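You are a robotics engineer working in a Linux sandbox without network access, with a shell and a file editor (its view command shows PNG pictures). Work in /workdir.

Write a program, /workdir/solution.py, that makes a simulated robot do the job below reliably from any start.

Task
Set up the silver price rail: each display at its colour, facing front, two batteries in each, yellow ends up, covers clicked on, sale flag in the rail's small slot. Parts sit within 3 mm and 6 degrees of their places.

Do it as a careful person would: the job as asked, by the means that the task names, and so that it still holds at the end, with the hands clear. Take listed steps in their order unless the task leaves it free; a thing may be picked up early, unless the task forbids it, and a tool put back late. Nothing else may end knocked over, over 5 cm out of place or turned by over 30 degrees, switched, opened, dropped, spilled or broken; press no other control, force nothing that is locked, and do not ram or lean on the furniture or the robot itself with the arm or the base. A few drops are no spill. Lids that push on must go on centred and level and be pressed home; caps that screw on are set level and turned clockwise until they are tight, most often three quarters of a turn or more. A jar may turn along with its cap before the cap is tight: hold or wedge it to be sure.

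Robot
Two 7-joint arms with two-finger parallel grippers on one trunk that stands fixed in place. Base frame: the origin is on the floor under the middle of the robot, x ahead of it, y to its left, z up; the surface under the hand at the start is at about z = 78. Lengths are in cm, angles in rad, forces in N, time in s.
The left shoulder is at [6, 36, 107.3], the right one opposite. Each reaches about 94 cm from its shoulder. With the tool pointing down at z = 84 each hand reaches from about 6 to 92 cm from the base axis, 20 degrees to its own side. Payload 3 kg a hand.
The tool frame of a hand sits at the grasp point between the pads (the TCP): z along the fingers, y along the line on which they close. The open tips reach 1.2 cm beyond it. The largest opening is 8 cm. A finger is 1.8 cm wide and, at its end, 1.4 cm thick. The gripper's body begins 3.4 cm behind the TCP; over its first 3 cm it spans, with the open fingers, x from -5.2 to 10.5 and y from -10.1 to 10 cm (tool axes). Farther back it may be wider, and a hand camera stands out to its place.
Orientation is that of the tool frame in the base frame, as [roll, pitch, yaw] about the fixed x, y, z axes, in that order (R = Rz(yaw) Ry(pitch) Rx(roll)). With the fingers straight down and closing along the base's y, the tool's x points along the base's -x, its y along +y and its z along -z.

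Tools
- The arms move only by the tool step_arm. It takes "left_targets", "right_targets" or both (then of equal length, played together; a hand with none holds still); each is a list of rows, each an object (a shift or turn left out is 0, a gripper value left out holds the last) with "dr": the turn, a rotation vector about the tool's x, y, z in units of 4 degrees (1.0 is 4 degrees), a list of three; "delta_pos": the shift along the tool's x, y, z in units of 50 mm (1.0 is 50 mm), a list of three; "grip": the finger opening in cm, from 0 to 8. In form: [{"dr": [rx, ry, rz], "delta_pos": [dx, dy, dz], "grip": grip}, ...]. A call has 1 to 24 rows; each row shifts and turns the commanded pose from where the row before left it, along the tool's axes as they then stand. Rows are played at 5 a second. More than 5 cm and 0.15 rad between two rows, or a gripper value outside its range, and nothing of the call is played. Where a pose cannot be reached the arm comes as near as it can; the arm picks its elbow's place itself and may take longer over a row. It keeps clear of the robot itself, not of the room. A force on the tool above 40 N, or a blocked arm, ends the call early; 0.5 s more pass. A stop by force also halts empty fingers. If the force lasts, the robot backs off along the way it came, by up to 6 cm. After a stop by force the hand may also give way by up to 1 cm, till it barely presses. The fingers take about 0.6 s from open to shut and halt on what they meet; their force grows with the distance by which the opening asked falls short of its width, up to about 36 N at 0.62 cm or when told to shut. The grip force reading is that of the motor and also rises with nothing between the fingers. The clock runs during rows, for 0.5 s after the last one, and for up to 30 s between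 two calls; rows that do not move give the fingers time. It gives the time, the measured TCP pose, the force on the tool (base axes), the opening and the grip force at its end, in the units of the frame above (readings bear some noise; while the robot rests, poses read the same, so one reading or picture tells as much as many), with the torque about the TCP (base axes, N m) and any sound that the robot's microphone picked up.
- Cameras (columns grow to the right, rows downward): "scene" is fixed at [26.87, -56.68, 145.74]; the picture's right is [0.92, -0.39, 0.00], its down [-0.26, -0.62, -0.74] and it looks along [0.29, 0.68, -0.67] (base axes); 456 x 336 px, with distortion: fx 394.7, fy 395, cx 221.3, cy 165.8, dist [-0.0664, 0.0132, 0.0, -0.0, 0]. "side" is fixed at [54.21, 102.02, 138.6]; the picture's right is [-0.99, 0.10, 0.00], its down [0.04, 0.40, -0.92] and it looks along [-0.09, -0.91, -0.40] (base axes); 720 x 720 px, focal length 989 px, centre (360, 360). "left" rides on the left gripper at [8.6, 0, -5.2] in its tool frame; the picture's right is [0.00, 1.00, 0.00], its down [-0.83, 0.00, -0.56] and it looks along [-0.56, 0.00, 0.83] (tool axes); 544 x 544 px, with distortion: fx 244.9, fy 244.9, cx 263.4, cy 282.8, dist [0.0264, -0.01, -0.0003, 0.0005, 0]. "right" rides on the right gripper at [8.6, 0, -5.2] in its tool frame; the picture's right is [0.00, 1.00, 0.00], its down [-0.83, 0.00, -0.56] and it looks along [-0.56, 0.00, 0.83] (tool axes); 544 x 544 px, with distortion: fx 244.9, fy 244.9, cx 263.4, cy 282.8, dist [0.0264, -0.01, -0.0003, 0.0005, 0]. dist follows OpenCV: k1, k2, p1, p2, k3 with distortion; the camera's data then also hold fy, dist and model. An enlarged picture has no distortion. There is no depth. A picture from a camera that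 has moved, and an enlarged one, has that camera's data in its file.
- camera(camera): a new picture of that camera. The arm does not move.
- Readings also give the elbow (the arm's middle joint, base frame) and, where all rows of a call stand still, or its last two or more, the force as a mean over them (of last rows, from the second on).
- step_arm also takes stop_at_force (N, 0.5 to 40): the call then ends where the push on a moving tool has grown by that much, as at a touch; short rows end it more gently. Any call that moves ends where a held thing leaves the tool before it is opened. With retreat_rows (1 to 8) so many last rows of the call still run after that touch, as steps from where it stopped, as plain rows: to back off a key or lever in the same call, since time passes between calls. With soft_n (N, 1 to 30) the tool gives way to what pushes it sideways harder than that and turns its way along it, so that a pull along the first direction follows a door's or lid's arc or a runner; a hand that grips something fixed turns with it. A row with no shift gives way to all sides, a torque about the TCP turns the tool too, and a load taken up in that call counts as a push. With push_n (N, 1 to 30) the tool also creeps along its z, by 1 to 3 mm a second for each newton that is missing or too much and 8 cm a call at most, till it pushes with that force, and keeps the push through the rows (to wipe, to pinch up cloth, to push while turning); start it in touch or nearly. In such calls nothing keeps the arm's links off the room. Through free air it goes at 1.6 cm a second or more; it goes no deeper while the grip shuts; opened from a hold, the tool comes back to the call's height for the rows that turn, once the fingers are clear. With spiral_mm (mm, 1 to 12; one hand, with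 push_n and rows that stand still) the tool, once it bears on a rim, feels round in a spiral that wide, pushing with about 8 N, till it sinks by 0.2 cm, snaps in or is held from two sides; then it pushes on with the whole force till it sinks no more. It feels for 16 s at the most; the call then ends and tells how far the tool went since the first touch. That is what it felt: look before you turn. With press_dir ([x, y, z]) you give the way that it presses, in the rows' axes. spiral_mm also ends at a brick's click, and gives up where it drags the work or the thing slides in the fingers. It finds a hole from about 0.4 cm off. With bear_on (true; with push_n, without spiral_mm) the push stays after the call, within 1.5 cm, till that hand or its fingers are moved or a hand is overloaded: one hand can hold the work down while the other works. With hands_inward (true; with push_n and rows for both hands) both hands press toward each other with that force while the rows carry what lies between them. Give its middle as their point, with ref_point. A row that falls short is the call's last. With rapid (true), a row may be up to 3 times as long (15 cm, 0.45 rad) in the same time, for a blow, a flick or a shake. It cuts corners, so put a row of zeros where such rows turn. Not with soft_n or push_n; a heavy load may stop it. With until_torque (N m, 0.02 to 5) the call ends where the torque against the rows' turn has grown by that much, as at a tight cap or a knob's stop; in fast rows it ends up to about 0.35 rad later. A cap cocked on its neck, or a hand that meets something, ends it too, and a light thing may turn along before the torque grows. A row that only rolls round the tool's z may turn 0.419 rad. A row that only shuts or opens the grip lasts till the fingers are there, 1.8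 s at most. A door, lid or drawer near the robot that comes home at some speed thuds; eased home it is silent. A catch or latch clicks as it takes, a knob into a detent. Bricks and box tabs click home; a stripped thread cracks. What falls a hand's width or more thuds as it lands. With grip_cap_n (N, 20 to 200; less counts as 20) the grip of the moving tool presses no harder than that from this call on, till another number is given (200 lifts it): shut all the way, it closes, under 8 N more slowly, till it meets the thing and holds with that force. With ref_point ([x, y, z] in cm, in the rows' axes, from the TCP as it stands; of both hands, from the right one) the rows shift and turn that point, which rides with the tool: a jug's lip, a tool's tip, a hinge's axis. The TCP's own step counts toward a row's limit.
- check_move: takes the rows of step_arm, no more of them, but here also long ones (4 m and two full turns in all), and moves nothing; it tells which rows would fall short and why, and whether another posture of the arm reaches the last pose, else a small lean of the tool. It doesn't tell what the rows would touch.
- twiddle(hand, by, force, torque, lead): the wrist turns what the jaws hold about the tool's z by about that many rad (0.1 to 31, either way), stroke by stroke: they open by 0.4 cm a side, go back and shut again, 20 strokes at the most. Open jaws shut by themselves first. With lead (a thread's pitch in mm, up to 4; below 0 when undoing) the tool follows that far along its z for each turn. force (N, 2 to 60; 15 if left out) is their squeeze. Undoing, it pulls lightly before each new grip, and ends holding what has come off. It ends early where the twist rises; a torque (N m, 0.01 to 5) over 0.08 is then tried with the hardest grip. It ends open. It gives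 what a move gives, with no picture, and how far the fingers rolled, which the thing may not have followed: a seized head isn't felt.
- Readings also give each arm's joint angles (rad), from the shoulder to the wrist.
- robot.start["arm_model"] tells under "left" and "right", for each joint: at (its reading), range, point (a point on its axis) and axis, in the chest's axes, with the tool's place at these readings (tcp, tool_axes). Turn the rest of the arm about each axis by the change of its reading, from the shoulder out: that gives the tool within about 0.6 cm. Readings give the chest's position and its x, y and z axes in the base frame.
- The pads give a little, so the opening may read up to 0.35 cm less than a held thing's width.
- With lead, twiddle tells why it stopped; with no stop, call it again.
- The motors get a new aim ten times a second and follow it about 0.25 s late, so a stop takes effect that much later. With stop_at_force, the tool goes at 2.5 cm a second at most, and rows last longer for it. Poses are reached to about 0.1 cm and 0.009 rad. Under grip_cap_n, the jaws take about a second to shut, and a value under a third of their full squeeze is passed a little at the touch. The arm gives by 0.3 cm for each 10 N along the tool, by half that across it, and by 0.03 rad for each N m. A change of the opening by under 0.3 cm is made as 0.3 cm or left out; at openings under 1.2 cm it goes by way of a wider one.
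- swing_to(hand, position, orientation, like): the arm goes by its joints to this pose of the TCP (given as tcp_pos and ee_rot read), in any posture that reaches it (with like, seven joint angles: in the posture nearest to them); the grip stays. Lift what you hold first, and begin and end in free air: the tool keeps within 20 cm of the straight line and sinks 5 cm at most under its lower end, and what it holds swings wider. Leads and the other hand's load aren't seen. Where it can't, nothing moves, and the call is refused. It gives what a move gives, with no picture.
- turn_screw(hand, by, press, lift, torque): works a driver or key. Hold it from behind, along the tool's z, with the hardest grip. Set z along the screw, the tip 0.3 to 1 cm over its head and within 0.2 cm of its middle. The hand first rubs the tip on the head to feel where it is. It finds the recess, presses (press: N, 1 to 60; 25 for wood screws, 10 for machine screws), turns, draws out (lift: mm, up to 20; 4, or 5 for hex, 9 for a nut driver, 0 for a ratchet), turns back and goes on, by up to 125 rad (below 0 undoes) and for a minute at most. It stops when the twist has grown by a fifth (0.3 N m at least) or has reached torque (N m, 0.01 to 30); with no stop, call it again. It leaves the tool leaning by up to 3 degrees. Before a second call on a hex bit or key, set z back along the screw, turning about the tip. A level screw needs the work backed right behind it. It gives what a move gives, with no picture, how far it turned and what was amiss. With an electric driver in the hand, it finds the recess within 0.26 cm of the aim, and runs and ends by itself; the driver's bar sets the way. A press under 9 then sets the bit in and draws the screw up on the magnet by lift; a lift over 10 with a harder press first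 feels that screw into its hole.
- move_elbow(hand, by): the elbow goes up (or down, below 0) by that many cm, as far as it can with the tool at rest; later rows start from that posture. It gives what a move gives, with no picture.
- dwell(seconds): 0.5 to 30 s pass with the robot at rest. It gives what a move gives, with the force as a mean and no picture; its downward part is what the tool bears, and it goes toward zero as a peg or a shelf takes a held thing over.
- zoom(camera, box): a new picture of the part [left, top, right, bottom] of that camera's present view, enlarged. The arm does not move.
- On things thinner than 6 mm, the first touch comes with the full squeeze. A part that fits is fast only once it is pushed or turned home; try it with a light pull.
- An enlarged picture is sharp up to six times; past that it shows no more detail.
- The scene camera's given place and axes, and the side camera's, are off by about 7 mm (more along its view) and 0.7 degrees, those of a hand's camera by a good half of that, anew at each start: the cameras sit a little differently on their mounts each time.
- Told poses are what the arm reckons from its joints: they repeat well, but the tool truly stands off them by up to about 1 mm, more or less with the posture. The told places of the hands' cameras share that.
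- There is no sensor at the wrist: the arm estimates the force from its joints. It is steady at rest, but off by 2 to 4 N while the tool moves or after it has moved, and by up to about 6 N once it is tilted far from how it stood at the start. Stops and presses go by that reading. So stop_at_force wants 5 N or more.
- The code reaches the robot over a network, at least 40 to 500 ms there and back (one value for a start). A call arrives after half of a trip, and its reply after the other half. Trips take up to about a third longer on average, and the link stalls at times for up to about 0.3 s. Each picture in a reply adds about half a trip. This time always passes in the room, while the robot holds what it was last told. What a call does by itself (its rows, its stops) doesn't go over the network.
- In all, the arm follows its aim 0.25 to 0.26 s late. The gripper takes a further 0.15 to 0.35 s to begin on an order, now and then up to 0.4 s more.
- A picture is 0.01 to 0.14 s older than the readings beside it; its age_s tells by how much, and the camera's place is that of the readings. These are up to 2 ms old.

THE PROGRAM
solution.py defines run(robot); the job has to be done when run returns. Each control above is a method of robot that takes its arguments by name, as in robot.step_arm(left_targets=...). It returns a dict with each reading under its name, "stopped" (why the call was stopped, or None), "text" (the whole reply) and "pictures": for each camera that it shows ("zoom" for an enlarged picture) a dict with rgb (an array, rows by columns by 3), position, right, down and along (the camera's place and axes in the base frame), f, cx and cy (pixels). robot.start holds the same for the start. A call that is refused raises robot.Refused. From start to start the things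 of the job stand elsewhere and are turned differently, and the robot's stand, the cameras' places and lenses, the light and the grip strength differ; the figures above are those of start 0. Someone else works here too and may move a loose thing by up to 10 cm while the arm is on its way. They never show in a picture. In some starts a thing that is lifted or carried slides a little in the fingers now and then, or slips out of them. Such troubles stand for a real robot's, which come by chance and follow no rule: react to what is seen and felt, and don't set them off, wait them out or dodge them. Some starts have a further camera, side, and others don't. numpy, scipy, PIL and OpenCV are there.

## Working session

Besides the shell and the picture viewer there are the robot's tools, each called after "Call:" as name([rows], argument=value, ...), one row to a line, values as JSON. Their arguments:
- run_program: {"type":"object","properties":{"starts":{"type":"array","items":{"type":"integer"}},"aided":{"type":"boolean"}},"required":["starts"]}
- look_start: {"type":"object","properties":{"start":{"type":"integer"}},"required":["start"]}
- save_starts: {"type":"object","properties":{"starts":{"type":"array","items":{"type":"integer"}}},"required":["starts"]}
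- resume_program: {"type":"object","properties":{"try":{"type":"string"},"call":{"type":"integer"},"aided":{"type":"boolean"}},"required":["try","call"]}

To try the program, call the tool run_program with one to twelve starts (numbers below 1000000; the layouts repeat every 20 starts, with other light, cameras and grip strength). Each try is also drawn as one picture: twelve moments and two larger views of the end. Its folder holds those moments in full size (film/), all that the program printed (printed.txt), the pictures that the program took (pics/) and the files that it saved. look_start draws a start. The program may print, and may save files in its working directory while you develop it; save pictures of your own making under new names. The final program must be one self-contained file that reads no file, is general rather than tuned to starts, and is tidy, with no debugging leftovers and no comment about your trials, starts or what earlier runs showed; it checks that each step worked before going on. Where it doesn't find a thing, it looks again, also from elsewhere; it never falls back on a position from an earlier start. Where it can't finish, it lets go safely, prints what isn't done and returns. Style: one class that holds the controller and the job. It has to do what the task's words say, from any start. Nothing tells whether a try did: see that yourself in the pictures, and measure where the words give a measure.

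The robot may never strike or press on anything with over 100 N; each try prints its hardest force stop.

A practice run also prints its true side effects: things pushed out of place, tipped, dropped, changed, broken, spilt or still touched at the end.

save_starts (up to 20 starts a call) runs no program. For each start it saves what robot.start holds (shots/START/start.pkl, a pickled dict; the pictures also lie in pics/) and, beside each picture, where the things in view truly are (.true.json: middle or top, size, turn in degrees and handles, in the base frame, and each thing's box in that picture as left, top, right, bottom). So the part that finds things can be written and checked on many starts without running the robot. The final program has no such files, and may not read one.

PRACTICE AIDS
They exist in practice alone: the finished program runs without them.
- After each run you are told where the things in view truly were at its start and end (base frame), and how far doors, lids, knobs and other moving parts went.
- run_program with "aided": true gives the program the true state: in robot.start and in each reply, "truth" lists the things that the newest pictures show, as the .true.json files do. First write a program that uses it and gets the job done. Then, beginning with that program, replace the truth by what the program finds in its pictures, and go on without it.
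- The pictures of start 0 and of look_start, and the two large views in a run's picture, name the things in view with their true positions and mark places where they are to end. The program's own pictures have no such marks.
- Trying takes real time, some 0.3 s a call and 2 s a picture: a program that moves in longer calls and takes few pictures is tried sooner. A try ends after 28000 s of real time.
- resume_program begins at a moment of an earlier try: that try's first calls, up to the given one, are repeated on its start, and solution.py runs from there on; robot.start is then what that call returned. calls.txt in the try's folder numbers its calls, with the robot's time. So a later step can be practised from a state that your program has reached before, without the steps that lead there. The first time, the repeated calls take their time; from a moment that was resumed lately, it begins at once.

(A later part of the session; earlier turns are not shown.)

```bash
cd /workdir; sed -n 1,300p dev/src/d_job.py
```

```text
    # ---- finding things

    def nearest_hand(self, point):
        return min(SIDES, key=lambda hand: norm(point - SHOULDERS[hand]) - 10 * (hand == self.hand))

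    def rail_views(self):
        """Wide pictures of the table, one after the other, from ever new places."""
        yield from [self.make_view(hand, self.robot.start["pictures"][hand]) for hand in SIDES]
        for x, y in product((60, 45, 72), (5, 25, -18)):
            self.use(self.nearest_hand(np.array([x, y, TABLE_HEIGHT])))
            yield self.look_from(np.array([x, y, TABLE_HEIGHT]), 0, 0, 40)

    def survey(self):
        """Finds the rail and the board, calibrates the cameras on them and returns the pictures."""
        for view in self.rail_views():
            self.things = []
            if not self.discover(RAIL, None, [view], np.array([60, 3, TABLE_HEIGHT + 1.4]), (26, 38, 1.2)):
                continue
            middle, views = apply(self.things.pop().pose, (-6, -4, 0)), []
            for hand, side in SIDES.items():
                self.use(hand)
                views += [self.look_from(middle + (x, y * side, 0), yaw, pitch, distance)
                          for (x, y), yaw, pitch, distance in SURVEY]
            for shape, hue, depth in ((RAIL, None, 1.5), (BOARD, BLUE, 2.9)):
                any(self.discover(shape, hue, [one], middle - Z * depth, (18, 18, 0.8)) for one in views[::len(SURVEY)])
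            if len(self.things) == 2 and self.calibrate(self.things, views):
                self.rail, self.board = self.things
                return views
        raise RuntimeError("the rail and its parts board were not found")

    def mark_hues(self, views):
        """The hues of the colour marks in front of the rail's pockets."""
        hues = []
        for y in POCKETS:
            points, sightings = apply(self.rail.pose, (-1.85, y, 1.5) + spaced(7, 0.5) * Y), []
            for view in views:
                camera = self.camera(view)
                pixels = self.project(camera, view.lens, points)[0].round().astype(int)
                inside = ((pixels >= 0) & (pixels < view.gap.shape[::-1])).all(1)
                hue, saturation, _ = view.hsv
                sightings += [hue[row, column] for column, row in pixels[inside] if saturation[row, column] > 0.4]
            angles = np.exp(1j * np.radians(sightings))
            hues.append(sightings[np.argmin(abs(angles[:, None] - angles).sum(1))])
        return hues

    def collect(self, shape, hue, wanted, views):
        """Finds the parts of one kind, with more pictures for those that the views don't show."""
        found = self.discover(shape, hue, views, apply(self.board.pose, (0, 0, -0.7)), (15, 28, 1.0), wanted)
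        while len(found) < wanted:
            found.append(new_thing(shape, hue))
            if not self.search(found[-1], self.board_spots()):
                raise RuntimeError(f"a {shape.name} was not found")
            self.things.append(found[-1])
        return found

    def board_spots(self):
        """Places on the board, each with the sides that it is to be looked at from."""
        return [(apply(self.board.pose, (-3, y, 0)), sides) for sides in SIGHTS for y in (-16, 0, 16)]

    def inspect(self, thing, pose):
        """Looks closely at where a thing may be, and takes its pose from these pictures if they show it."""
        size = thing.shape.size
        views = [self.look_from(place(pose), yaw, pitch, 19, (pose, size + 1.5)) for yaw, pitch in CLOSE_UPS]
        poses = self.candidates(thing, views, self.strewn(thing, place(pose), 1.5), 6)
        score = self.scorer(thing, views)
        alike = QUARTER_TURNS[norm(abs(QUARTER_TURNS[:, :3, :3]) @ size - size, axis=1) < 0.5]
        poses = [self.climb(score, turned, np.repeat((0.15, 0.03), 3)) for best in poses[:1] for turned in best @ alike]
        ratings = [score(pose[None], blur=0.06)[0] for pose in poses]
        if thing.shape is COVER:  # only its open side tells which way up it is
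            ratings = [rating - 0.12 * self.unevenness(thing, pose, views) for rating, pose in zip(ratings, poses)]
        doubtful = thing.shape is COVER or self.margin(pose) < 0  # without colour, or among the clutter on the table
        return bool(poses) and self.confirm(thing, poses[np.argmax(ratings)], views, 0.72 if doubtful else 0.65)

    def follow_neighbours(self, thing, views):
        """Notes where the loose parts next to a thing have been pushed."""
        for part in self.things:
            near = gap_between([self.box(part)], [self.box(thing)]) < 4
            if near and loose(part) and part is not thing and part is not self.held:
                poses = self.candidates(part, views, self.strewn(part, place(part.pose), 5), 3)
                ratings = self.scorer(part, views)(np.array([part.pose] + poses), blur=0.1)
                if poses and ratings[1] > max(0.62, ratings[0] + 0.1):
                    self.confirm(part, poses[0], views)

    def search(self, thing, spots):
        """Looks for a thing round each of the spots in turn."""
        for middle, sides in spots:
            if not self.held:
                self.use(self.nearest_hand(middle))
            views = [self.look_from(middle, yaw, pitch, 30) for yaw, pitch in sides]
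            poses = self.candidates(thing, views, self.strewn(thing, middle, 14), 8)
            likely = poses and self.scorer(thing, views)(poses[0][None], blur=0.1)[0] > 0.55
            if likely and self.inspect(thing, poses[0]):
                self.follow_neighbours(thing, views)
                return True
        return False

    def find_again(self, thing):
        """Searches for a thing that has been moved or has fallen, first round its last place."""
        middle = np.r_[place(thing.pose)[:2], place(self.board.pose)[2]]
        return self.search(thing, [(middle, sides) for sides in SIGHTS[:2]] + self.board_spots())

    # ---- planning

    def clearance(self, tool, opening, part):
        """How far the hand would be from every thing but the part; the fingertips may just touch the board."""
        ground = self.solids(self.board) + [self.table()]
        boxes = [(raised(pose, -0.4), size) for pose, size in ground]
        boxes += [box for thing in self.things if thing is not part and thing is not self.board
                  for box in self.solids(thing)]
        return gap_between(hand_boxes(tool, opening), boxes)

    def headroom(self, tool, part):
        """How far above a pose the hand has to stay to let go of the part freely."""
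        lifts = np.arange(0, 2.5, 0.1)
        free = self.clearance(frame(np.outer(lifts, Z)) @ tool, part.width + 1, part) > 0.15
        return lifts[free.argmax()] if free.any() else np.inf

    @staticmethod
    def goal(part):
        """Where a part is to end, upright, with its host as last measured."""
        return raised(levelled(part.host.pose @ part.seat), part.shape.size[2] / 2 - part.shape.entry)

    def hold_poses(self, poses, holds):
        """The tool in holds on a part in these poses; it keeps to the lane at the rail where the slack allows."""
        tools = poses @ holds["tool"]
        lane = self.rail.pose @ frame(place(inv(self.rail.pose) @ tools) * Y) @ LANE
        misses = [norm(place((tools - lane) @ frame((0, y, FINGERTIP))), axis=-1) for y in (-2.2, 2.2)]
        return np.where((np.maximum(*misses) < holds["slack"])[..., None, None], lane, tools)

    def grasp_pose(self, part, hold):
        """The tool at its place on the part; straight down where it would lean only a little."""
        tool = self.hold_poses(part.pose, hold)
        return tool_pose(place(tool), tool_yaw(tool)) if tool[2, 2] < -0.995 else tool

    def meeting(self, left, right):
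        """Where a part is passed on: over the board, with the hands in these holds slanting evenly toward it."""
        across = unit(right[..., :3, 2] - left[..., :3, 2] + 0.001 * left[..., :3, 1])
        ahead = unit(np.cross(left[..., :3, 2] + right[..., :3, 2] + 0.3 * left[..., :3, 0], across))
        pose = frame(place(self.board.pose) + 24 * Z + 0 * across)
        pose[..., :3, :3] = np.stack([ahead, across, np.cross(ahead, across)], -2)
        return pose

    def passing_costs(self, left, right):
        """How hard it is for the two hands to take these holds on one part at the same time."""
        gap = gap_between(*(hand_boxes(hold["tool"], hold["width"] + 1.2) for hold in (left, right)))
        pose = self.meeting(left["tool"], right["tool"])
        cost = strain("left", pose @ left["tool"]) + strain("right", pose @ right["tool"])
        return np.where(gap > 0.3, cost + 2 * ramp(gap, 1.0, 0.3), np.inf)

    def seating_costs(self, part, hand):
        """How hard it is to seat a part, for each of its turns and holds."""
        shape = part.shape
        tools = raised(self.goal(part), max(0.2, shape.entry - 1.8)) @ shape.turns[:, None] @ shape.holds["tool"]
        free = (self.clearance(tools, shape.holds["width"] + 1, part) > 0.15) & (tools[..., 2, 2] < -0.99)
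        return np.where(free, strain(hand, tools), np.inf)

    def choose(self, part, taking_costs):
        """The next hold, from which the part gets seated with the fewest hand-overs and the least strain."""
        holds = part.shape.holds
        seating = {hand: self.seating_costs(part, hand) for hand in SIDES}
        to_go = {hand: seating[hand].min(0) + holds["cost"] for hand in SIDES}
        for passes in range(4):
            if passes == 1:
                passing = self.passing_costs(holds[:, None], holds)
            if passes:
                to_go = {"left": (passing + to_go["right"]).min(1) + holds["cost"],
                         "right": (passing.T + to_go["left"]).min(1) + holds["cost"]}
            cost, hand, index = min((cost, hand, index) for hand, costs in taking_costs.items()
                                    for index, cost in enumerate(costs + part.misses + to_go[hand]))
            if cost < np.inf:
                return SimpleNamespace(part=part, hand=hand, index=index, hold=holds[index], passes=passes,
                                       turn=part.shape.turns[seating[hand][:, index].argmin()])
        return None

    def rolled(self, pose):
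        """The pose of a round part, turned about its axis till its y is level: along the rail if it stands."""
        side = np.cross(Z, pose[:3, 2]) if abs(pose[2, 2]) < 0.99 else self.rail.pose[:3, 1]
        return pose @ frame(turn=Z * np.arctan2(-side @ pose[:3, 0], side @ pose[:3, 1]))

    def plan(self, part):
        """How to pick a part up from where it is, or None if the hands can't get at it."""
        if part.shape is BATTERY:
            part.pose = self.rolled(part.pose)
        holds = part.shape.holds
        tools = np.array([self.grasp_pose(part, hold) for hold in holds])
        narrow, wide = (self.clearance(tools, holds["width"] + play, part) > 0.15 for play in (1, 2))
        costs = np.where(narrow & (tools[:, 2, 2] < -0.65), 0.5 * ~wide + 10 * (1 + tools[:, 2, 2]), np.inf)
        plan = self.choose(part, {hand: costs + strain(hand, tools) + (hand != self.hand) for hand in SIDES})
        if plan:
            roomy = self.clearance(self.grasp_pose(part, plan.hold), plan.hold["width"] + 2, part) > 0.15
            plan.opening = plan.hold["width"] + 1 + roomy
        return plan

    def at_rail(self, part):
        """Tells whether a part lies close to the stretch of the rail that takes the displays."""
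        stretch = self.rail.pose @ frame(Y * POCKETS[1]), np.array([RAIL.size[0], 22, RAIL.size[2]])
        return bool(gap_between([self.box(part)], [stretch]) < 3)

    def pushes(self, part):
        """Ways to push a part: the point pushed, the part's motions step by step, and a cost for each step."""
        middle, length = place(part.pose), unit(part.pose[:3, part.shape.size.argmax()] * (X + Y))
        foot = np.r_[middle[:2], self.ground(middle[None], self.solids(self.board))[0] + 0.55]
        steps, angles, span = np.arange(0, 30, 0.7), np.arange(0, 1.5, 0.1), length * part.shape.size.max()
        for way in (*spokes(4, np.arctan2(length[1], length[0]) * 2 / np.pi), *spokes(4) @ self.rail.pose[:3, :3].T):
            motions = frame(np.outer(steps, way))
            yield foot, motions, 2 + 0.15 * steps + self.crowding(part, motions)
        for end, sense in product((-span, span), (-Z, Z)):
            pivot = middle - 0.2 * end
            motions = frame(pivot, np.outer(angles, sense)) @ frame(-pivot)
            yield foot + 0.38 * end, motions, angles + self.crowding(part, motions)
        if self.at_rail(part) and self.top(part) > self.top(self.rail) + 1:  # it may be pushed off from over the rail
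            crown = np.r_[middle[:2], self.top(self.rail) + 0.4]
            motions = frame(np.outer(-steps, self.rail.pose[:3, 0]))
            for share in (0, -0.25, 0.25, -0.42, 0.42):
                yield crown + share * span, motions, 2 * abs(share) + 0.3 * abs(steps - 5) + self.barred(part, motions)

    def blocks(self, part):
        """The boxes that stand too high for a part to be pushed over them."""
        sole = corners(*self.box(part))[:, 2].min()
        return [box for box in self.obstacles(but=part) if corners(*box)[:, 2].max() > sole + 1.1]

    def barred(self, part, motions):
        """For each of these motions: 0, or infinity once the part has met something or the rim of the board."""
        poses = motions @ part.pose
        room, margin = gap_between(self.solids(part, poses), self.blocks(part)), self.margin(poses)
        passable = (room > min(room[0], 0) - 0.5) & (margin > np.clip(margin[0] - 0.3, 0, 1.2))
        return np.where(np.minimum.accumulate(passable), 0, np.inf)

    def crowding(self, part, motions):
        """How little room there is to take a part after each of these motions, and whether any is gained."""
        holds = part.shape.holds[(part.pose @ part.shape.holds["tool"])[:, 2, 2] < -0.7]
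        boxes = hand_boxes(self.hold_poses((motions @ part.pose)[:, None], holds), holds["width"] + 1)
        room = gap_between(boxes, self.blocks(part)).max(1, initial=-3)
        return 19 * (room < max(0.18, room[0] + 0.1)) - 2 * np.clip(room, -3, 1) + self.barred(part, motions)

    def beside(self, part, point, way):
        """Poses of the shut fingers, upright or leaning, from which they push on a point of a part; and their costs."""
        spots = np.array(list(product(np.arange(1.5, 8, 0.3), (0, -0.6, 0.6))))
        yaws = heading(self.rail.pose) + np.arange(8) * np.pi / 4
        turns = np.array([backed(tool_pose(Z * abs(pitch), yaw) @ frame(turn=Y * pitch), FINGERTIP)
                          for yaw, pitch in product(yaws, (0, -0.3, 0.3, -0.45, 0.45))])
        tools = frame(point - spots @ [way, np.cross(Z, way)])[:, None] @ turns
        near = abs(gap_between(hand_boxes(tools, 0), self.solids(part)) - 0.4) < 0.16
        return tools[near], (2 * abs(spots[:, 1:]) + 20 * (1 + turns[:, 2, 2]))[near]

    def plan_shove(self, part):
        """How the shut fingers push a fallen part to where it can be taken, best away from the rail."""
        best = SimpleNamespace(part=part, cost=np.inf)
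        topples = (abs(part.pose[2, :3]) > 0.95) @ part.shape.size > 0.8 * part.shape.size.max()
        for point, motions, costs in self.pushes(part):
            way = unit(apply(motions[1], point) - point)
            tools, tool_costs = self.beside(part, point, way)
            paths = frame(np.einsum("sij,tj->sti", motions[:, :3], tools[:, :, 3]) - place(tools)) @ tools
            free = np.minimum.accumulate(self.clearance(paths, 0, part) > 0.15)
            tried = [ramp(way @ shove.way, 0.3, 0.9) for shove in part.shoves if norm(point - shove.point) < 2]
            costs = costs[:, None] + tool_costs
            costs += 10 * (sum(tried) + topples) - 18 * self.at_rail(part) + 3 * max(0, way @ self.rail.pose[:3, 0])
            for hand in SIDES:
                totals = np.where(free, costs + strain(hand, tools), np.inf)[4:]
                if totals.min(initial=np.inf) < best.cost:
                    last, index = np.unravel_index(totals.argmin(), totals.shape)
                    best = SimpleNamespace(part=part, cost=totals.min(), hand=hand, path=paths[:last + 5, index],
                                           point=point, way=way)
        return best

    # ---- handling

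    @staticmethod
    def box(thing):
        return thing.pose, thing.shape.size

    def holding(self):
        """Tells whether the part is still between the fingers."""
        if self.held and self.opening < 0.55 * self.held.width:
            self.held = None
        return self.held is not None

    def grasp(self, part, hold):
        """Closes in on a part that lies ahead of the open fingers, and shuts them on it."""
        opening = self.opening
        spread = STANDING if part.pose[2, 2] > 0.99 else LOOSE
        far = self.look(self.box(part))
        if not self.locate(part, [far], spread):
            return False
        tool = self.grasp_pose(part, hold)
        self.move(backed(tool, FINGERTIP + 0.6 - apply(inv(tool), corners(*self.box(part)))[:, 2].min()))
        near = self.look(self.box(part))
        if not (self.locate(part, [near], spread) or self.locate(part, [far, near], spread)):
            return False
        tool = self.grasp_pose(part, hold)
        if not self.feel(tool) and apply(inv(self.tool), place(tool))[2] > 0.35:
            return False
        self.grip(0)
        if abs(self.opening - hold["width"]) > 0.35:
            self.grip(opening)
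            return False
        return True

    def take(self, part):
        """Notes that the working hand now holds a part."""
```

```bash
cd /workdir; sed -n 301,560p dev/src/d_job.py; cat dev/wrap.py; cat dev/late.py
```

```text
        self.held, part.in_tool, part.width = part, inv(self.tool) @ part.pose, self.opening

    def pick(self, part, plan):
        """Takes the part and draws it out of its place."""
        self.use(plan.hand)
        self.travel(self.grasp_pose(part, plan.hold), grip=plan.opening)
        if not self.grasp(part, plan.hold):
            return False
        part.origin = part.pose
        self.take(part)
        self.rise()
        return self.holding()

    def shove(self, part, plan):
        """Pushes a fallen part that the fingers can't get round into the open, once it has been seen from close by."""
        if plan.cost < np.inf and part.tries > 1:
            part.shoves.append(plan)
            first, *stops = plan.path[np.linspace(0, len(plan.path) - 1, 5).astype(int)]
            self.use(plan.hand)
            self.travel(first, grip=0)
            self.feel(backed(first, 3))
            free = self.feel(first)
            for tool in stops:
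                free = free and self.move(tool, stride=0.5, stop_at_force=11)
            self.set_pose(part, frame(place(self.tool) - place(first)) @ part.pose)
            self.rise()

    def hand_over(self, part):
        """Passes the held part to the other hand; returns that hand's plan, or None if it went wrong."""
        giver, taker = self.hand, OTHER[self.hand]
        self.locate(part, [self.look(self.box(part))], LOOSE, least=0.68)
        holds = {giver: {"tool": inv(part.in_tool), "width": part.width}, taker: part.shape.holds}
        plan = self.choose(part, {taker: self.passing_costs(holds["left"], holds["right"])})
        if not plan:
            return None
        holds[taker] = plan.hold
        self.travel(self.meeting(holds["left"]["tool"], holds["right"]["tool"]) @ inv(part.in_tool))
        if not self.holding():
            return None
        self.hand, self.held = taker, None
        self.move(backed(part.pose @ plan.hold["tool"], 20), grip=plan.hold["width"] + 1.2)
        self.move(backed(part.pose @ plan.hold["tool"], 7))
        keeper = taker if self.grasp(part, plan.hold) else giver
        self.hand = OTHER[keeper]
        self.grip(holds[self.hand]["width"] + 1.2)
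        self.move(backed(self.tool, 14), stride=2)
        self.use(keeper)
        self.take(part)
        return plan if keeper == taker and self.holding() else None

    def look_at_seat(self, part):
        """An enlarged picture of a part and of the stretch of its host that shows where its seat is."""
        size = (5.0, 14.0, 0.0) if part.host is self.rail else (2.2, 8.4, 3.0)
        middle = place(part.seat) if part.host is self.rail else Z * 2
        return self.look(self.box(part), (part.host.pose @ frame(middle), np.array(size)))

    def measure_load(self, view):
        """Measures how the part sits in the fingers, where it may have slid."""
        return any(self.locate(self.held, [view], scale * np.array(HELD), self.tool[:3, :3], least)
                   for scale, least in ((1, 0.62), (2.5, 0.62), (1, 0.5)))

    def carry(self, part):
        """Brings the held part beside and above its seat and measures both; returns that picture."""
        for _ in range(3):
            tool = self.goal(part) @ inv(part.in_tool)
            aside = 3.0 * np.sign(tool[:2, 1] @ (SHOULDERS[self.hand] - place(tool))[:2])
            self.travel(tool @ frame(Y * aside))
            if not self.holding():
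                return None
            view, last = self.look_at_seat(part), part.host.pose
            self.measure_load(view)
            if self.locate(part.host, [view], STANDING) and norm(offset(last, part.host.pose)[:2]) < 0.6:
                return view
            if not self.find_again(self.rail):
                return None
        return None

    def line_up(self, part, shift, first_view, heights):
        """Lowers the held part to just above its seat, correcting by what each picture shows."""
        sole = corners(frame(-Z * part.shape.size[2] / 2), part.shape.size * (X + Y))
        aside = frame(self.tool[:3, :2] @ shift)
        for height in heights:
            self.feel(raised(aside @ self.goal(part), part.shape.entry + height) @ inv(part.in_tool))
            if not self.holding():
                return False
            view = self.look_at_seat(part)
            measured = self.measure_load(view)
            self.locate(part.host, [first_view, view], MEASURED)
            miss = apply(part.pose, sole) - apply(aside @ self.goal(part), sole)
            if measured and height < 0.5 and abs(miss[:, :2]).max() < 0.06:
                break
        return True

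    def standoff(self, part):
        """How high a part stands over its seat; infinite if it is not in line with the seat."""
        ends = np.outer((-0.5, 0.5), Z * part.shape.size[2])
        foot, top = apply(part.pose, ends) - apply(self.goal(part), ends)
        upright = norm((top - foot)[:2]) < 0.12 * part.shape.size[2] and abs(top[2] - foot[2]) < 0.5
        return foot[2] if upright and norm(foot[:2]) < 0.55 and foot[2] > -0.6 else np.inf

    def insert(self, part):
        """Sets the held part into its seat, as deep as the fingers allow."""
        first_view = self.carry(part)
        if first_view is None:
            return False
        above = raised(self.goal(part), part.shape.entry + 2.0) @ inv(part.in_tool)
        self.travel(above)
        self.move(above, stop_at_force=15)
        for attempt, shift in enumerate(OFFERS):
            if not self.line_up(part, shift, first_view, (0.4, 0.4, 0.4) if attempt else (1.3, 0.4, 0.4, 0.4)):
                return False
            short = self.headroom(self.goal(part) @ inv(part.in_tool), part)
            short = short if 0.2 < short < np.inf else -0.15
            self.feel(raised(self.tool, place(self.goal(part))[2] + short - place(part.pose)[2]))
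            if not self.holding():
                return False
            self.measure_load(self.look(self.box(part)))
            if self.standoff(part) < max(short, 0) + 0.38:
                return True
            depth = place(self.goal(part))[2] + part.shape.entry - place(part.pose)[2]
            self.move(raised(self.tool, max(0.5, depth + 0.4)))
        return False

    def press(self, part):
        """Presses on a part, harder step by step, till it clicks or the force is reached; then eases off."""
        limit = 36 if part.shape is COVER else 10
        for depth in (0.5, *[0.25] * 11):
            pushed = self.move(raised(self.tool, -depth), stride=0.2)
            part.clicked = any(sound in str(self.reply.get("heard")) for sound in ("snap", "click"))
            force = self.reply[self.hand + "_ft_force"][2]
            if part.clicked or force > limit or not pushed:
                break
        self.move(raised(self.tool, max(0.0, force / 20)))

    def push_home(self, part):
        """Presses a part that is in its seat, but not home, with the shut fingers."""
        touch = tool_pose(np.r_[place(part.pose)[:2], self.top(part) + FINGERTIP], tool_yaw(self.tool))
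        self.travel(touch, grip=0)
        self.feel(raised(touch, -0.2))
        self.press(part)
        self.rise()

    def let_go(self):
        part, self.held = self.held, None
        self.grip(part.width + 1.0)
        self.rise()

    def put_down(self):
        """Sets the held part down where it came from."""
        tool = self.held.origin @ inv(self.held.in_tool)
        if tool[2, 2] > -0.65:
            tool = tool_pose(place(self.held.origin))
        self.travel(tool)
        self.feel(tool)
        if self.holding():
            self.let_go()

    def transfer(self, part, plan):
        """Takes a part to its seat, or else back to where it was."""
        first_hold = plan.index
        plan = plan if self.pick(part, plan) else None
        while plan and plan.passes:
            plan = self.hand_over(part)
        if plan:
            part.seat = part.seat @ plan.turn
        else:
            part.misses[first_hold] += 1
        if plan and self.insert(part):
            if part.shape is COVER:
                self.press(part)
            self.let_go()
        elif self.holding():
            self.put_down()
        self.rise()

    def seen_in_seat(self, part):
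        """Looks for a part in its seat if it was last over it."""
        if self.standoff(part) == np.inf:
            return False
        self.set_pose(part, self.goal(part))
        return self.locate(part, [self.look_at_seat(part)], (0.2, 0.2, 0.4, 0.03, 0.03, 0.03))

    def check(self, part):
        """Looks where a part has got to, and presses it home if it is in its seat."""
        for pushes in range(3):
            if not (self.seen_in_seat(part) or part.clicked or self.find_again(part)):
                raise RuntimeError(f"a {part.shape.name} was lost")
            latched = part.shape is not COVER or part.clicked or pushes == 2
            part.fitted = latched and self.standoff(part) < 0.3
            if part.fitted or pushes == 2 or self.standoff(part) > part.shape.entry - 0.4:
                break
            self.push_home(part)

    # ---- the job

    def take_stock(self):
        """Finds all parts and gives each its seat; returns them in the stages of the job."""
        views = self.survey()
        hues = self.mark_hues(views)
        views = [views[index] for index in (0, 5, 1, 6)]
        displays = [self.collect(DISPLAY, hue, 1, views)[0] for hue in hues]
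        flags = self.collect(FLAG, RED, 1, views)
        batteries = self.collect(BATTERY, YELLOW, 6, views)
        covers = self.collect(COVER, None, 3, views)
        for parts in (batteries, covers):
            parts.sort(key=lambda part: apply(inv(self.rail.pose), place(part.pose)) @ (-0.1, 1, 0))
        seats = [(self.rail, (0, y, 1.5)) for y in POCKETS]
        seats += [(display, (0, y, 3.4)) for display in displays for y in BORES]
        seats += [(display, (0, 0, 4.4)) for display in displays] + [(self.rail, (0, SLOT, 1.5))]
        for part, (host, mouth) in zip(displays + batteries + covers + flags, seats):
            part.host, part.seat = host, frame(mouth)
        return displays, batteries, covers, flags

    def ready(self, part):
        """Tells whether a part waits to be fitted, with its host and all that goes under it at home."""
        under = [other for other in self.things
                 if other.host is part.host and place(other.seat)[2] < place(part.seat)[2]]
        return loose(part) and not any(map(loose, [part.host] + under))

    def next_step(self, stages):
        """What to do next and how: stage by stage, the easiest part first. A hemmed-in part waits for more room.

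        A part that lies at the rail goes before the others, since its room only gets less as they are fitted.
        """
        shoves = []
        for parts, at_rail in product(stages, (True, False)):
            ready = [part for part in parts if self.ready(part) and self.at_rail(part) == at_rail]
            if plans := list(filter(None, map(self.plan, ready))):
                return self.transfer, min(plans, key=lambda plan: 100 * plan.passes + plan.hold["cost"])
            shoves += map(self.plan_shove, ready)
            if any(plan.cost < PROMISING for plan in shoves):
                break
        return self.shove, min(shoves, key=lambda plan: (plan.cost, plan.part.tries))

    def attempt(self, action, plan):
        """Tries once to bring a part home, or nearer to that."""
        part = plan.part
        if part.tries == TRIES:
            raise RuntimeError(f"a {part.shape.name} could not be brought home")
        part.tries += 1
        action(part, plan)
        self.check(part)

    def work(self):
        try:
            stages = self.take_stock()
            while any(map(loose, self.things)):
                self.attempt(*self.next_step(stages))
            print("The price rail is set up.")
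        except Exception as error:
            waiting = [thing.shape.name for thing in self.things if loose(thing)]
            print(f"Stopped: {error}. Not fitted: {', '.join(waiting) or 'all parts'}.")
            if self.holding():
                self.put_down()
        for hand in SIDES:
            self.park(hand)


def run(robot):
    RailSetter(robot).work()


import pickle, time, traceback, os
NAMES={'display':'price display','battery':'battery','cover':'battery cover','sale flag':'sale flag','rail':'price rail','parts board':'parts board'}
SH={x.name:x for x in (BOARD,RAIL,DISPLAY,BATTERY,COVER,FLAG)}
class Spy:
    def __init__(s,r): s.r=r; s.start=r.start; s.Refused=r.Refused; s.truth=r.start.get('truth',[]); s.n=0; s.t=0; s.ev=[]
    def __getattr__(s,name):
        def f(**k):
            o=getattr(s.r,name)(**k); s.n+=1; s.truth=o.get('truth',s.truth); s.t=o.get('t',s.t)
            if name=='step_arm':
                h='left' if 'left_targets' in k else 'right'; st=o['stopped'] or ''
                far=[l[l.find('(row'):] for l in o['text'].split('\n') if 'reach' in l or 'short' in l]
                if far and 'stretched' not in far[0]: s.ev.append(f'LIMIT@{s.n} {far[0][:40]}')
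                note('  step',s.n,h[0],len(k[h+'_targets']),o[h+'_tcp_pos'],'F',o[h+'_ft_force'],'w',o[h+'_width'],'q',np.array(o[h+'_joint angles']).round(1),st[20:70],o.get('heard',''),*far)
                if 'left the' in st: s.ev.append(f'SLIP@{s.n} z{o[h+"_tcp_pos"][2]}')
                elif st and 'changed by' not in st: s.ev.append(f'STOP@{s.n} {st[-50:]}')
                if o.get('heard') and o['heard']!='snap': s.ev.append(f'heard {o["heard"]}@{s.n}')
            elif name not in ('zoom','camera'): note('  call',s.n,name,np.array(o.get(k.get('hand','left')+'_joint angles',0)),o.get('stopped')); s.ev.append(f'{name}@{s.n}')
            return o
        return f
LOG=open('log.txt','w')
def note(*a): print(*a,file=LOG,flush=True)
np.set_printoptions(precision=2,suppress=True,linewidth=250)
def show(p):
    return 'None' if not p else f"{p.hand[0]} passes {p.passes} at {place(p.hold['tool'])} way {p.hold['tool'][:3,2]} cl {p.hold['tool'][:3,1]} c {p.hold['cost']:.1f}"
class Dev(RailSetter):
    def __init__(s,r):
        super().__init__(r); s.V=[]; s.M=[]; s.ev=r.ev; s.tries=0
    def snap(s,t): return (id(t),t.shape.name,t.hue,t.pose.copy())
    def make_view(s,hand,picture):
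        v=super().make_view(hand,picture); v.n=len(s.V); v.call=s.robot.n
        s.V.append(dict(call=s.robot.n,hand=hand,pic={k:x for k,x in picture.items() if k!='rgb'},screens=v.screens,load=id(v.load) if v.load else None,load_boxes=v.load_boxes,tool=s.tools[hand],truth=s.robot.truth,width=s.reply[hand+'_width'],other=(s.tools[OTHER[hand]],s.reply[OTHER[hand]+'_width'])))
        return v
    def err(s,th,pose):
        T=[t for t in s.robot.truth if t['name']==NAMES[th.shape.name]]
        if not T or pose is None: return None
        t=min(T,key=lambda t:norm(place(pose)-t['centre']))
        return np.r_[place(pose)-t['centre'],(np.degrees(heading(pose))-t['yaw'])%180-90 if th.shape is not BATTERY else 0,np.degrees(np.arccos(np.clip(pose[2,2],-1,1))),t['tilt']]
    def measure(s,thing,views,spread,axes=AXES,least=0.5):
        rec=dict(thing=s.snap(thing),things=[s.snap(t) for t in s.things],views=[v.n for v in views],spread=spread,axes=axes,errors=dict(s.camera_errors),held=thing is s.held,call=s.robot.n,truth=s.robot.truth)
        p=super().measure(thing,views,spread,axes,-1); s.rating=s.scorer(thing,views,least>0)(p[None],blur=0.06)[0]; p=p if s.rating>least+0.01 else None; rec.update(pose=p,rating=s.rating); s.M.append(rec)
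        note('   M%d'%(len(s.M)-1),thing.shape.name,'HELD' if thing is s.held else '',[v.call for v in views],'r %.2f'%s.rating,'FAIL' if p is None else f'moved {offset(thing.pose,p,axes)*np.repeat((1,57.3),3)} err {s.err(thing,p)}', place(inv(s.tool)@p) if thing is s.held and p is not None else '')
        if p is None and s.rail and s.tries is not None: s.ev.append(f'nofit {thing.shape.name[:3]} M{len(s.M)-1} {s.rating:.2f}')
        if p is not None and thing is s.held and norm(place(p)-place(thing.pose))>0.42: s.ev.append(f'slid {norm(place(p)-place(thing.pose)):.1f}')
        return p
    def calibrate(s,l,v):
        r=super().calibrate(l,v); note('CAL',r,[offset(np.eye(4),s.camera_errors[h])*np.repeat((1,100),3) for h in SIDES],[s.err(t,t.pose) for t in l]); return r
    def line_up(s,*a):
        s.tries+=1; return super().line_up(*a)
    def push_home(s,p):
        s.ev.append(f'push@{s.robot.n}'); return super().push_home(p)
    def find_again(s,t):
        n=s.robot.n; k=s.tries; s.tries=None; r=super().find_again(t); s.tries=k; e=s.err(t,t.pose); s.ev.append(f'refind@{n} {r and place(inv(s.rail.pose)@t.pose).round(1)} up{t.pose[2,2]:.1f}'+(f' ERR{e}' if r and e is not None and (norm(e[:3])>0.5 or abs(e[4]-e[5])>8) else '')); return r
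    def take_stock(s):
        try:
            r=super().take_stock()
            if s.ev: print('before:',*[e for e in s.ev if not e.startswith('nofit')],end='; ')
            s.ev.clear(); return r
        except BaseException: note(traceback.format_exc()); raise
    def dump(s):
        th=[dict(vars(t),shape=t.shape.name,host=next((i for i,o in enumerate(s.things) if o is t.host),None)) for t in s.things]
        pickle.dump((th,{k:getattr(s,k) for k in ('hand','mounts','camera_errors','whites','lenses')}),open(f'state_{s.robot.n}.pkl','wb'))
    def load(s,path):
        th,rest=pickle.load(open(path,'rb')); vars(s).update(rest)
        s.things=[SimpleNamespace(**{**vars(new_thing(SH[t['shape']],None)),**t,'shape':SH[t['shape']],'misses':np.zeros(len(SH[t['shape']].holds))}) for t in th]
        for t in s.things: t.host=None if t.host is None else s.things[t.host]
        s.rail,s.board=s.things[:2]
        return [[t for t in s.things if t.shape is x] for x in (DISPLAY,BATTERY,COVER,FLAG)]
    def choose(s,part,c):
        p=super().choose(part,c)
        if s.held: note('NEXT',show(p))
        return p
    def hand_over(s,part):
        n=s.robot.n; r=super().hand_over(part); s.ev.append(f'pass@{n} {"ok" if r else "FAILED"}'); return r
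    def shove(s,part,r):
        s.ev.append(f'shove@{s.robot.n} '+(f'c{r.cost:.1f} {apply(inv(s.rail.pose),place(r.path[0]))[:2].round(1)}>{apply(inv(s.rail.pose),place(r.path[-1]))[:2].round(1)} {r.hand[0]} z{r.path[0,2,2]:.2f}' if r.cost<np.inf else 'NOWAY')); return super().shove(part,r)
    def grasp(s,part,hold):
        r=super().grasp(part,hold)
        if not r: s.ev.append(f'nograsp@{s.robot.n}')
        return r
    def attempt(s,action,plan):
        part=plan.part; s.dump(); note('FIT',part.shape.name,place(part.pose),'call',s.robot.n,show(hasattr(plan,'hold') and plan)); s.tries=0
        try: super().attempt(action,plan); r=part.fitted
        except BaseException: note(traceback.format_exc()); print(*s.ev); s.ev.clear(); raise
        note('FIT END',r,s.tries,s.ev)
        print(part.shape.name[0]+s.hand[0].upper()+str(s.tries)+('' if r else '-'),*[e for e in s.ev if e[:5] not in ('heard','swing')],end='; '); s.ev.clear(); return r
RESUME=None
def run(robot):
    s=Dev(Spy(robot)); t=time.time()
    try:
        if RESUME: s.take_stock=lambda: s.load(RESUME)
        s.work()
    finally:
        print(*s.ev,'real %.0f cpu %.0f pics %d'%(time.time()-t,time.process_time(),len(s.V)))
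        pickle.dump((s.V,s.M,s.whites),open('log.pkl','wb'))
# harness: lets parts fall late in the carry, close to the rail
CHANCE={'display':0.55,'battery':0.4,'cover':0.35,'sale flag':0.0}
def pick(s,part,plan):
    if not hasattr(s,'dice'): s.dice=np.random.default_rng(int(abs(s.robot.start['pictures']['left']['rgb'].astype(float).sum())))
    s.left=None
    if not getattr(part,'seen',False) and s.dice.random()<CHANCE[part.shape.name]: s.left=s.dice.uniform(-6.5,-2.0)
    part.seen=True
    return RailSetter.pick(s,part,plan)
def play(s,rows,**o):
    if s.held and getattr(s,'left',None) is not None:
        t=inv(s.rail.pose)@s.tool; xs=[]
        for r in rows: t=t@frame(5*np.array(r.get('delta_pos',(0,0,0))),np.radians(4*np.array(r.get('dr',(0,0,0))))); xs.append(t[0,3])
        if max(xs)>s.left:
            k=int(np.argmax(np.array(xs)>s.left)); s.left=None; rows=[dict(r) for r in rows[:k+1]]; rows[max(0,k-2)]['grip']=s.held.width+0.5
            RailSetter.play(s,rows); RailSetter.play(s,[{'grip':0}]); s.ev.append(f'DROP@{s.robot.n} {place(inv(s.rail.pose)@s.tool).round(0)}'); return False
    return RailSetter.play(s,rows,**o)
def line_up(s,*a):
    s.left=None; s.tries+=1; return RailSetter.line_up(s,*a)
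base_attempt=Dev.attempt
def attempt(s,action,plan):
    part=plan.part
    try: base_attempt(s,action,plan)
    except RuntimeError as e:
        print('\nGAVE UP',part.shape.name,e); s.ev.clear()
        if part.shape is DISPLAY: raise
        part.fitted=True
        if part.tries<TRIES: s.things=[t for t in s.things if t is not part]
Dev.pick,Dev.play,Dev.attempt,Dev.line_up=pick,play,attempt,line_up
```

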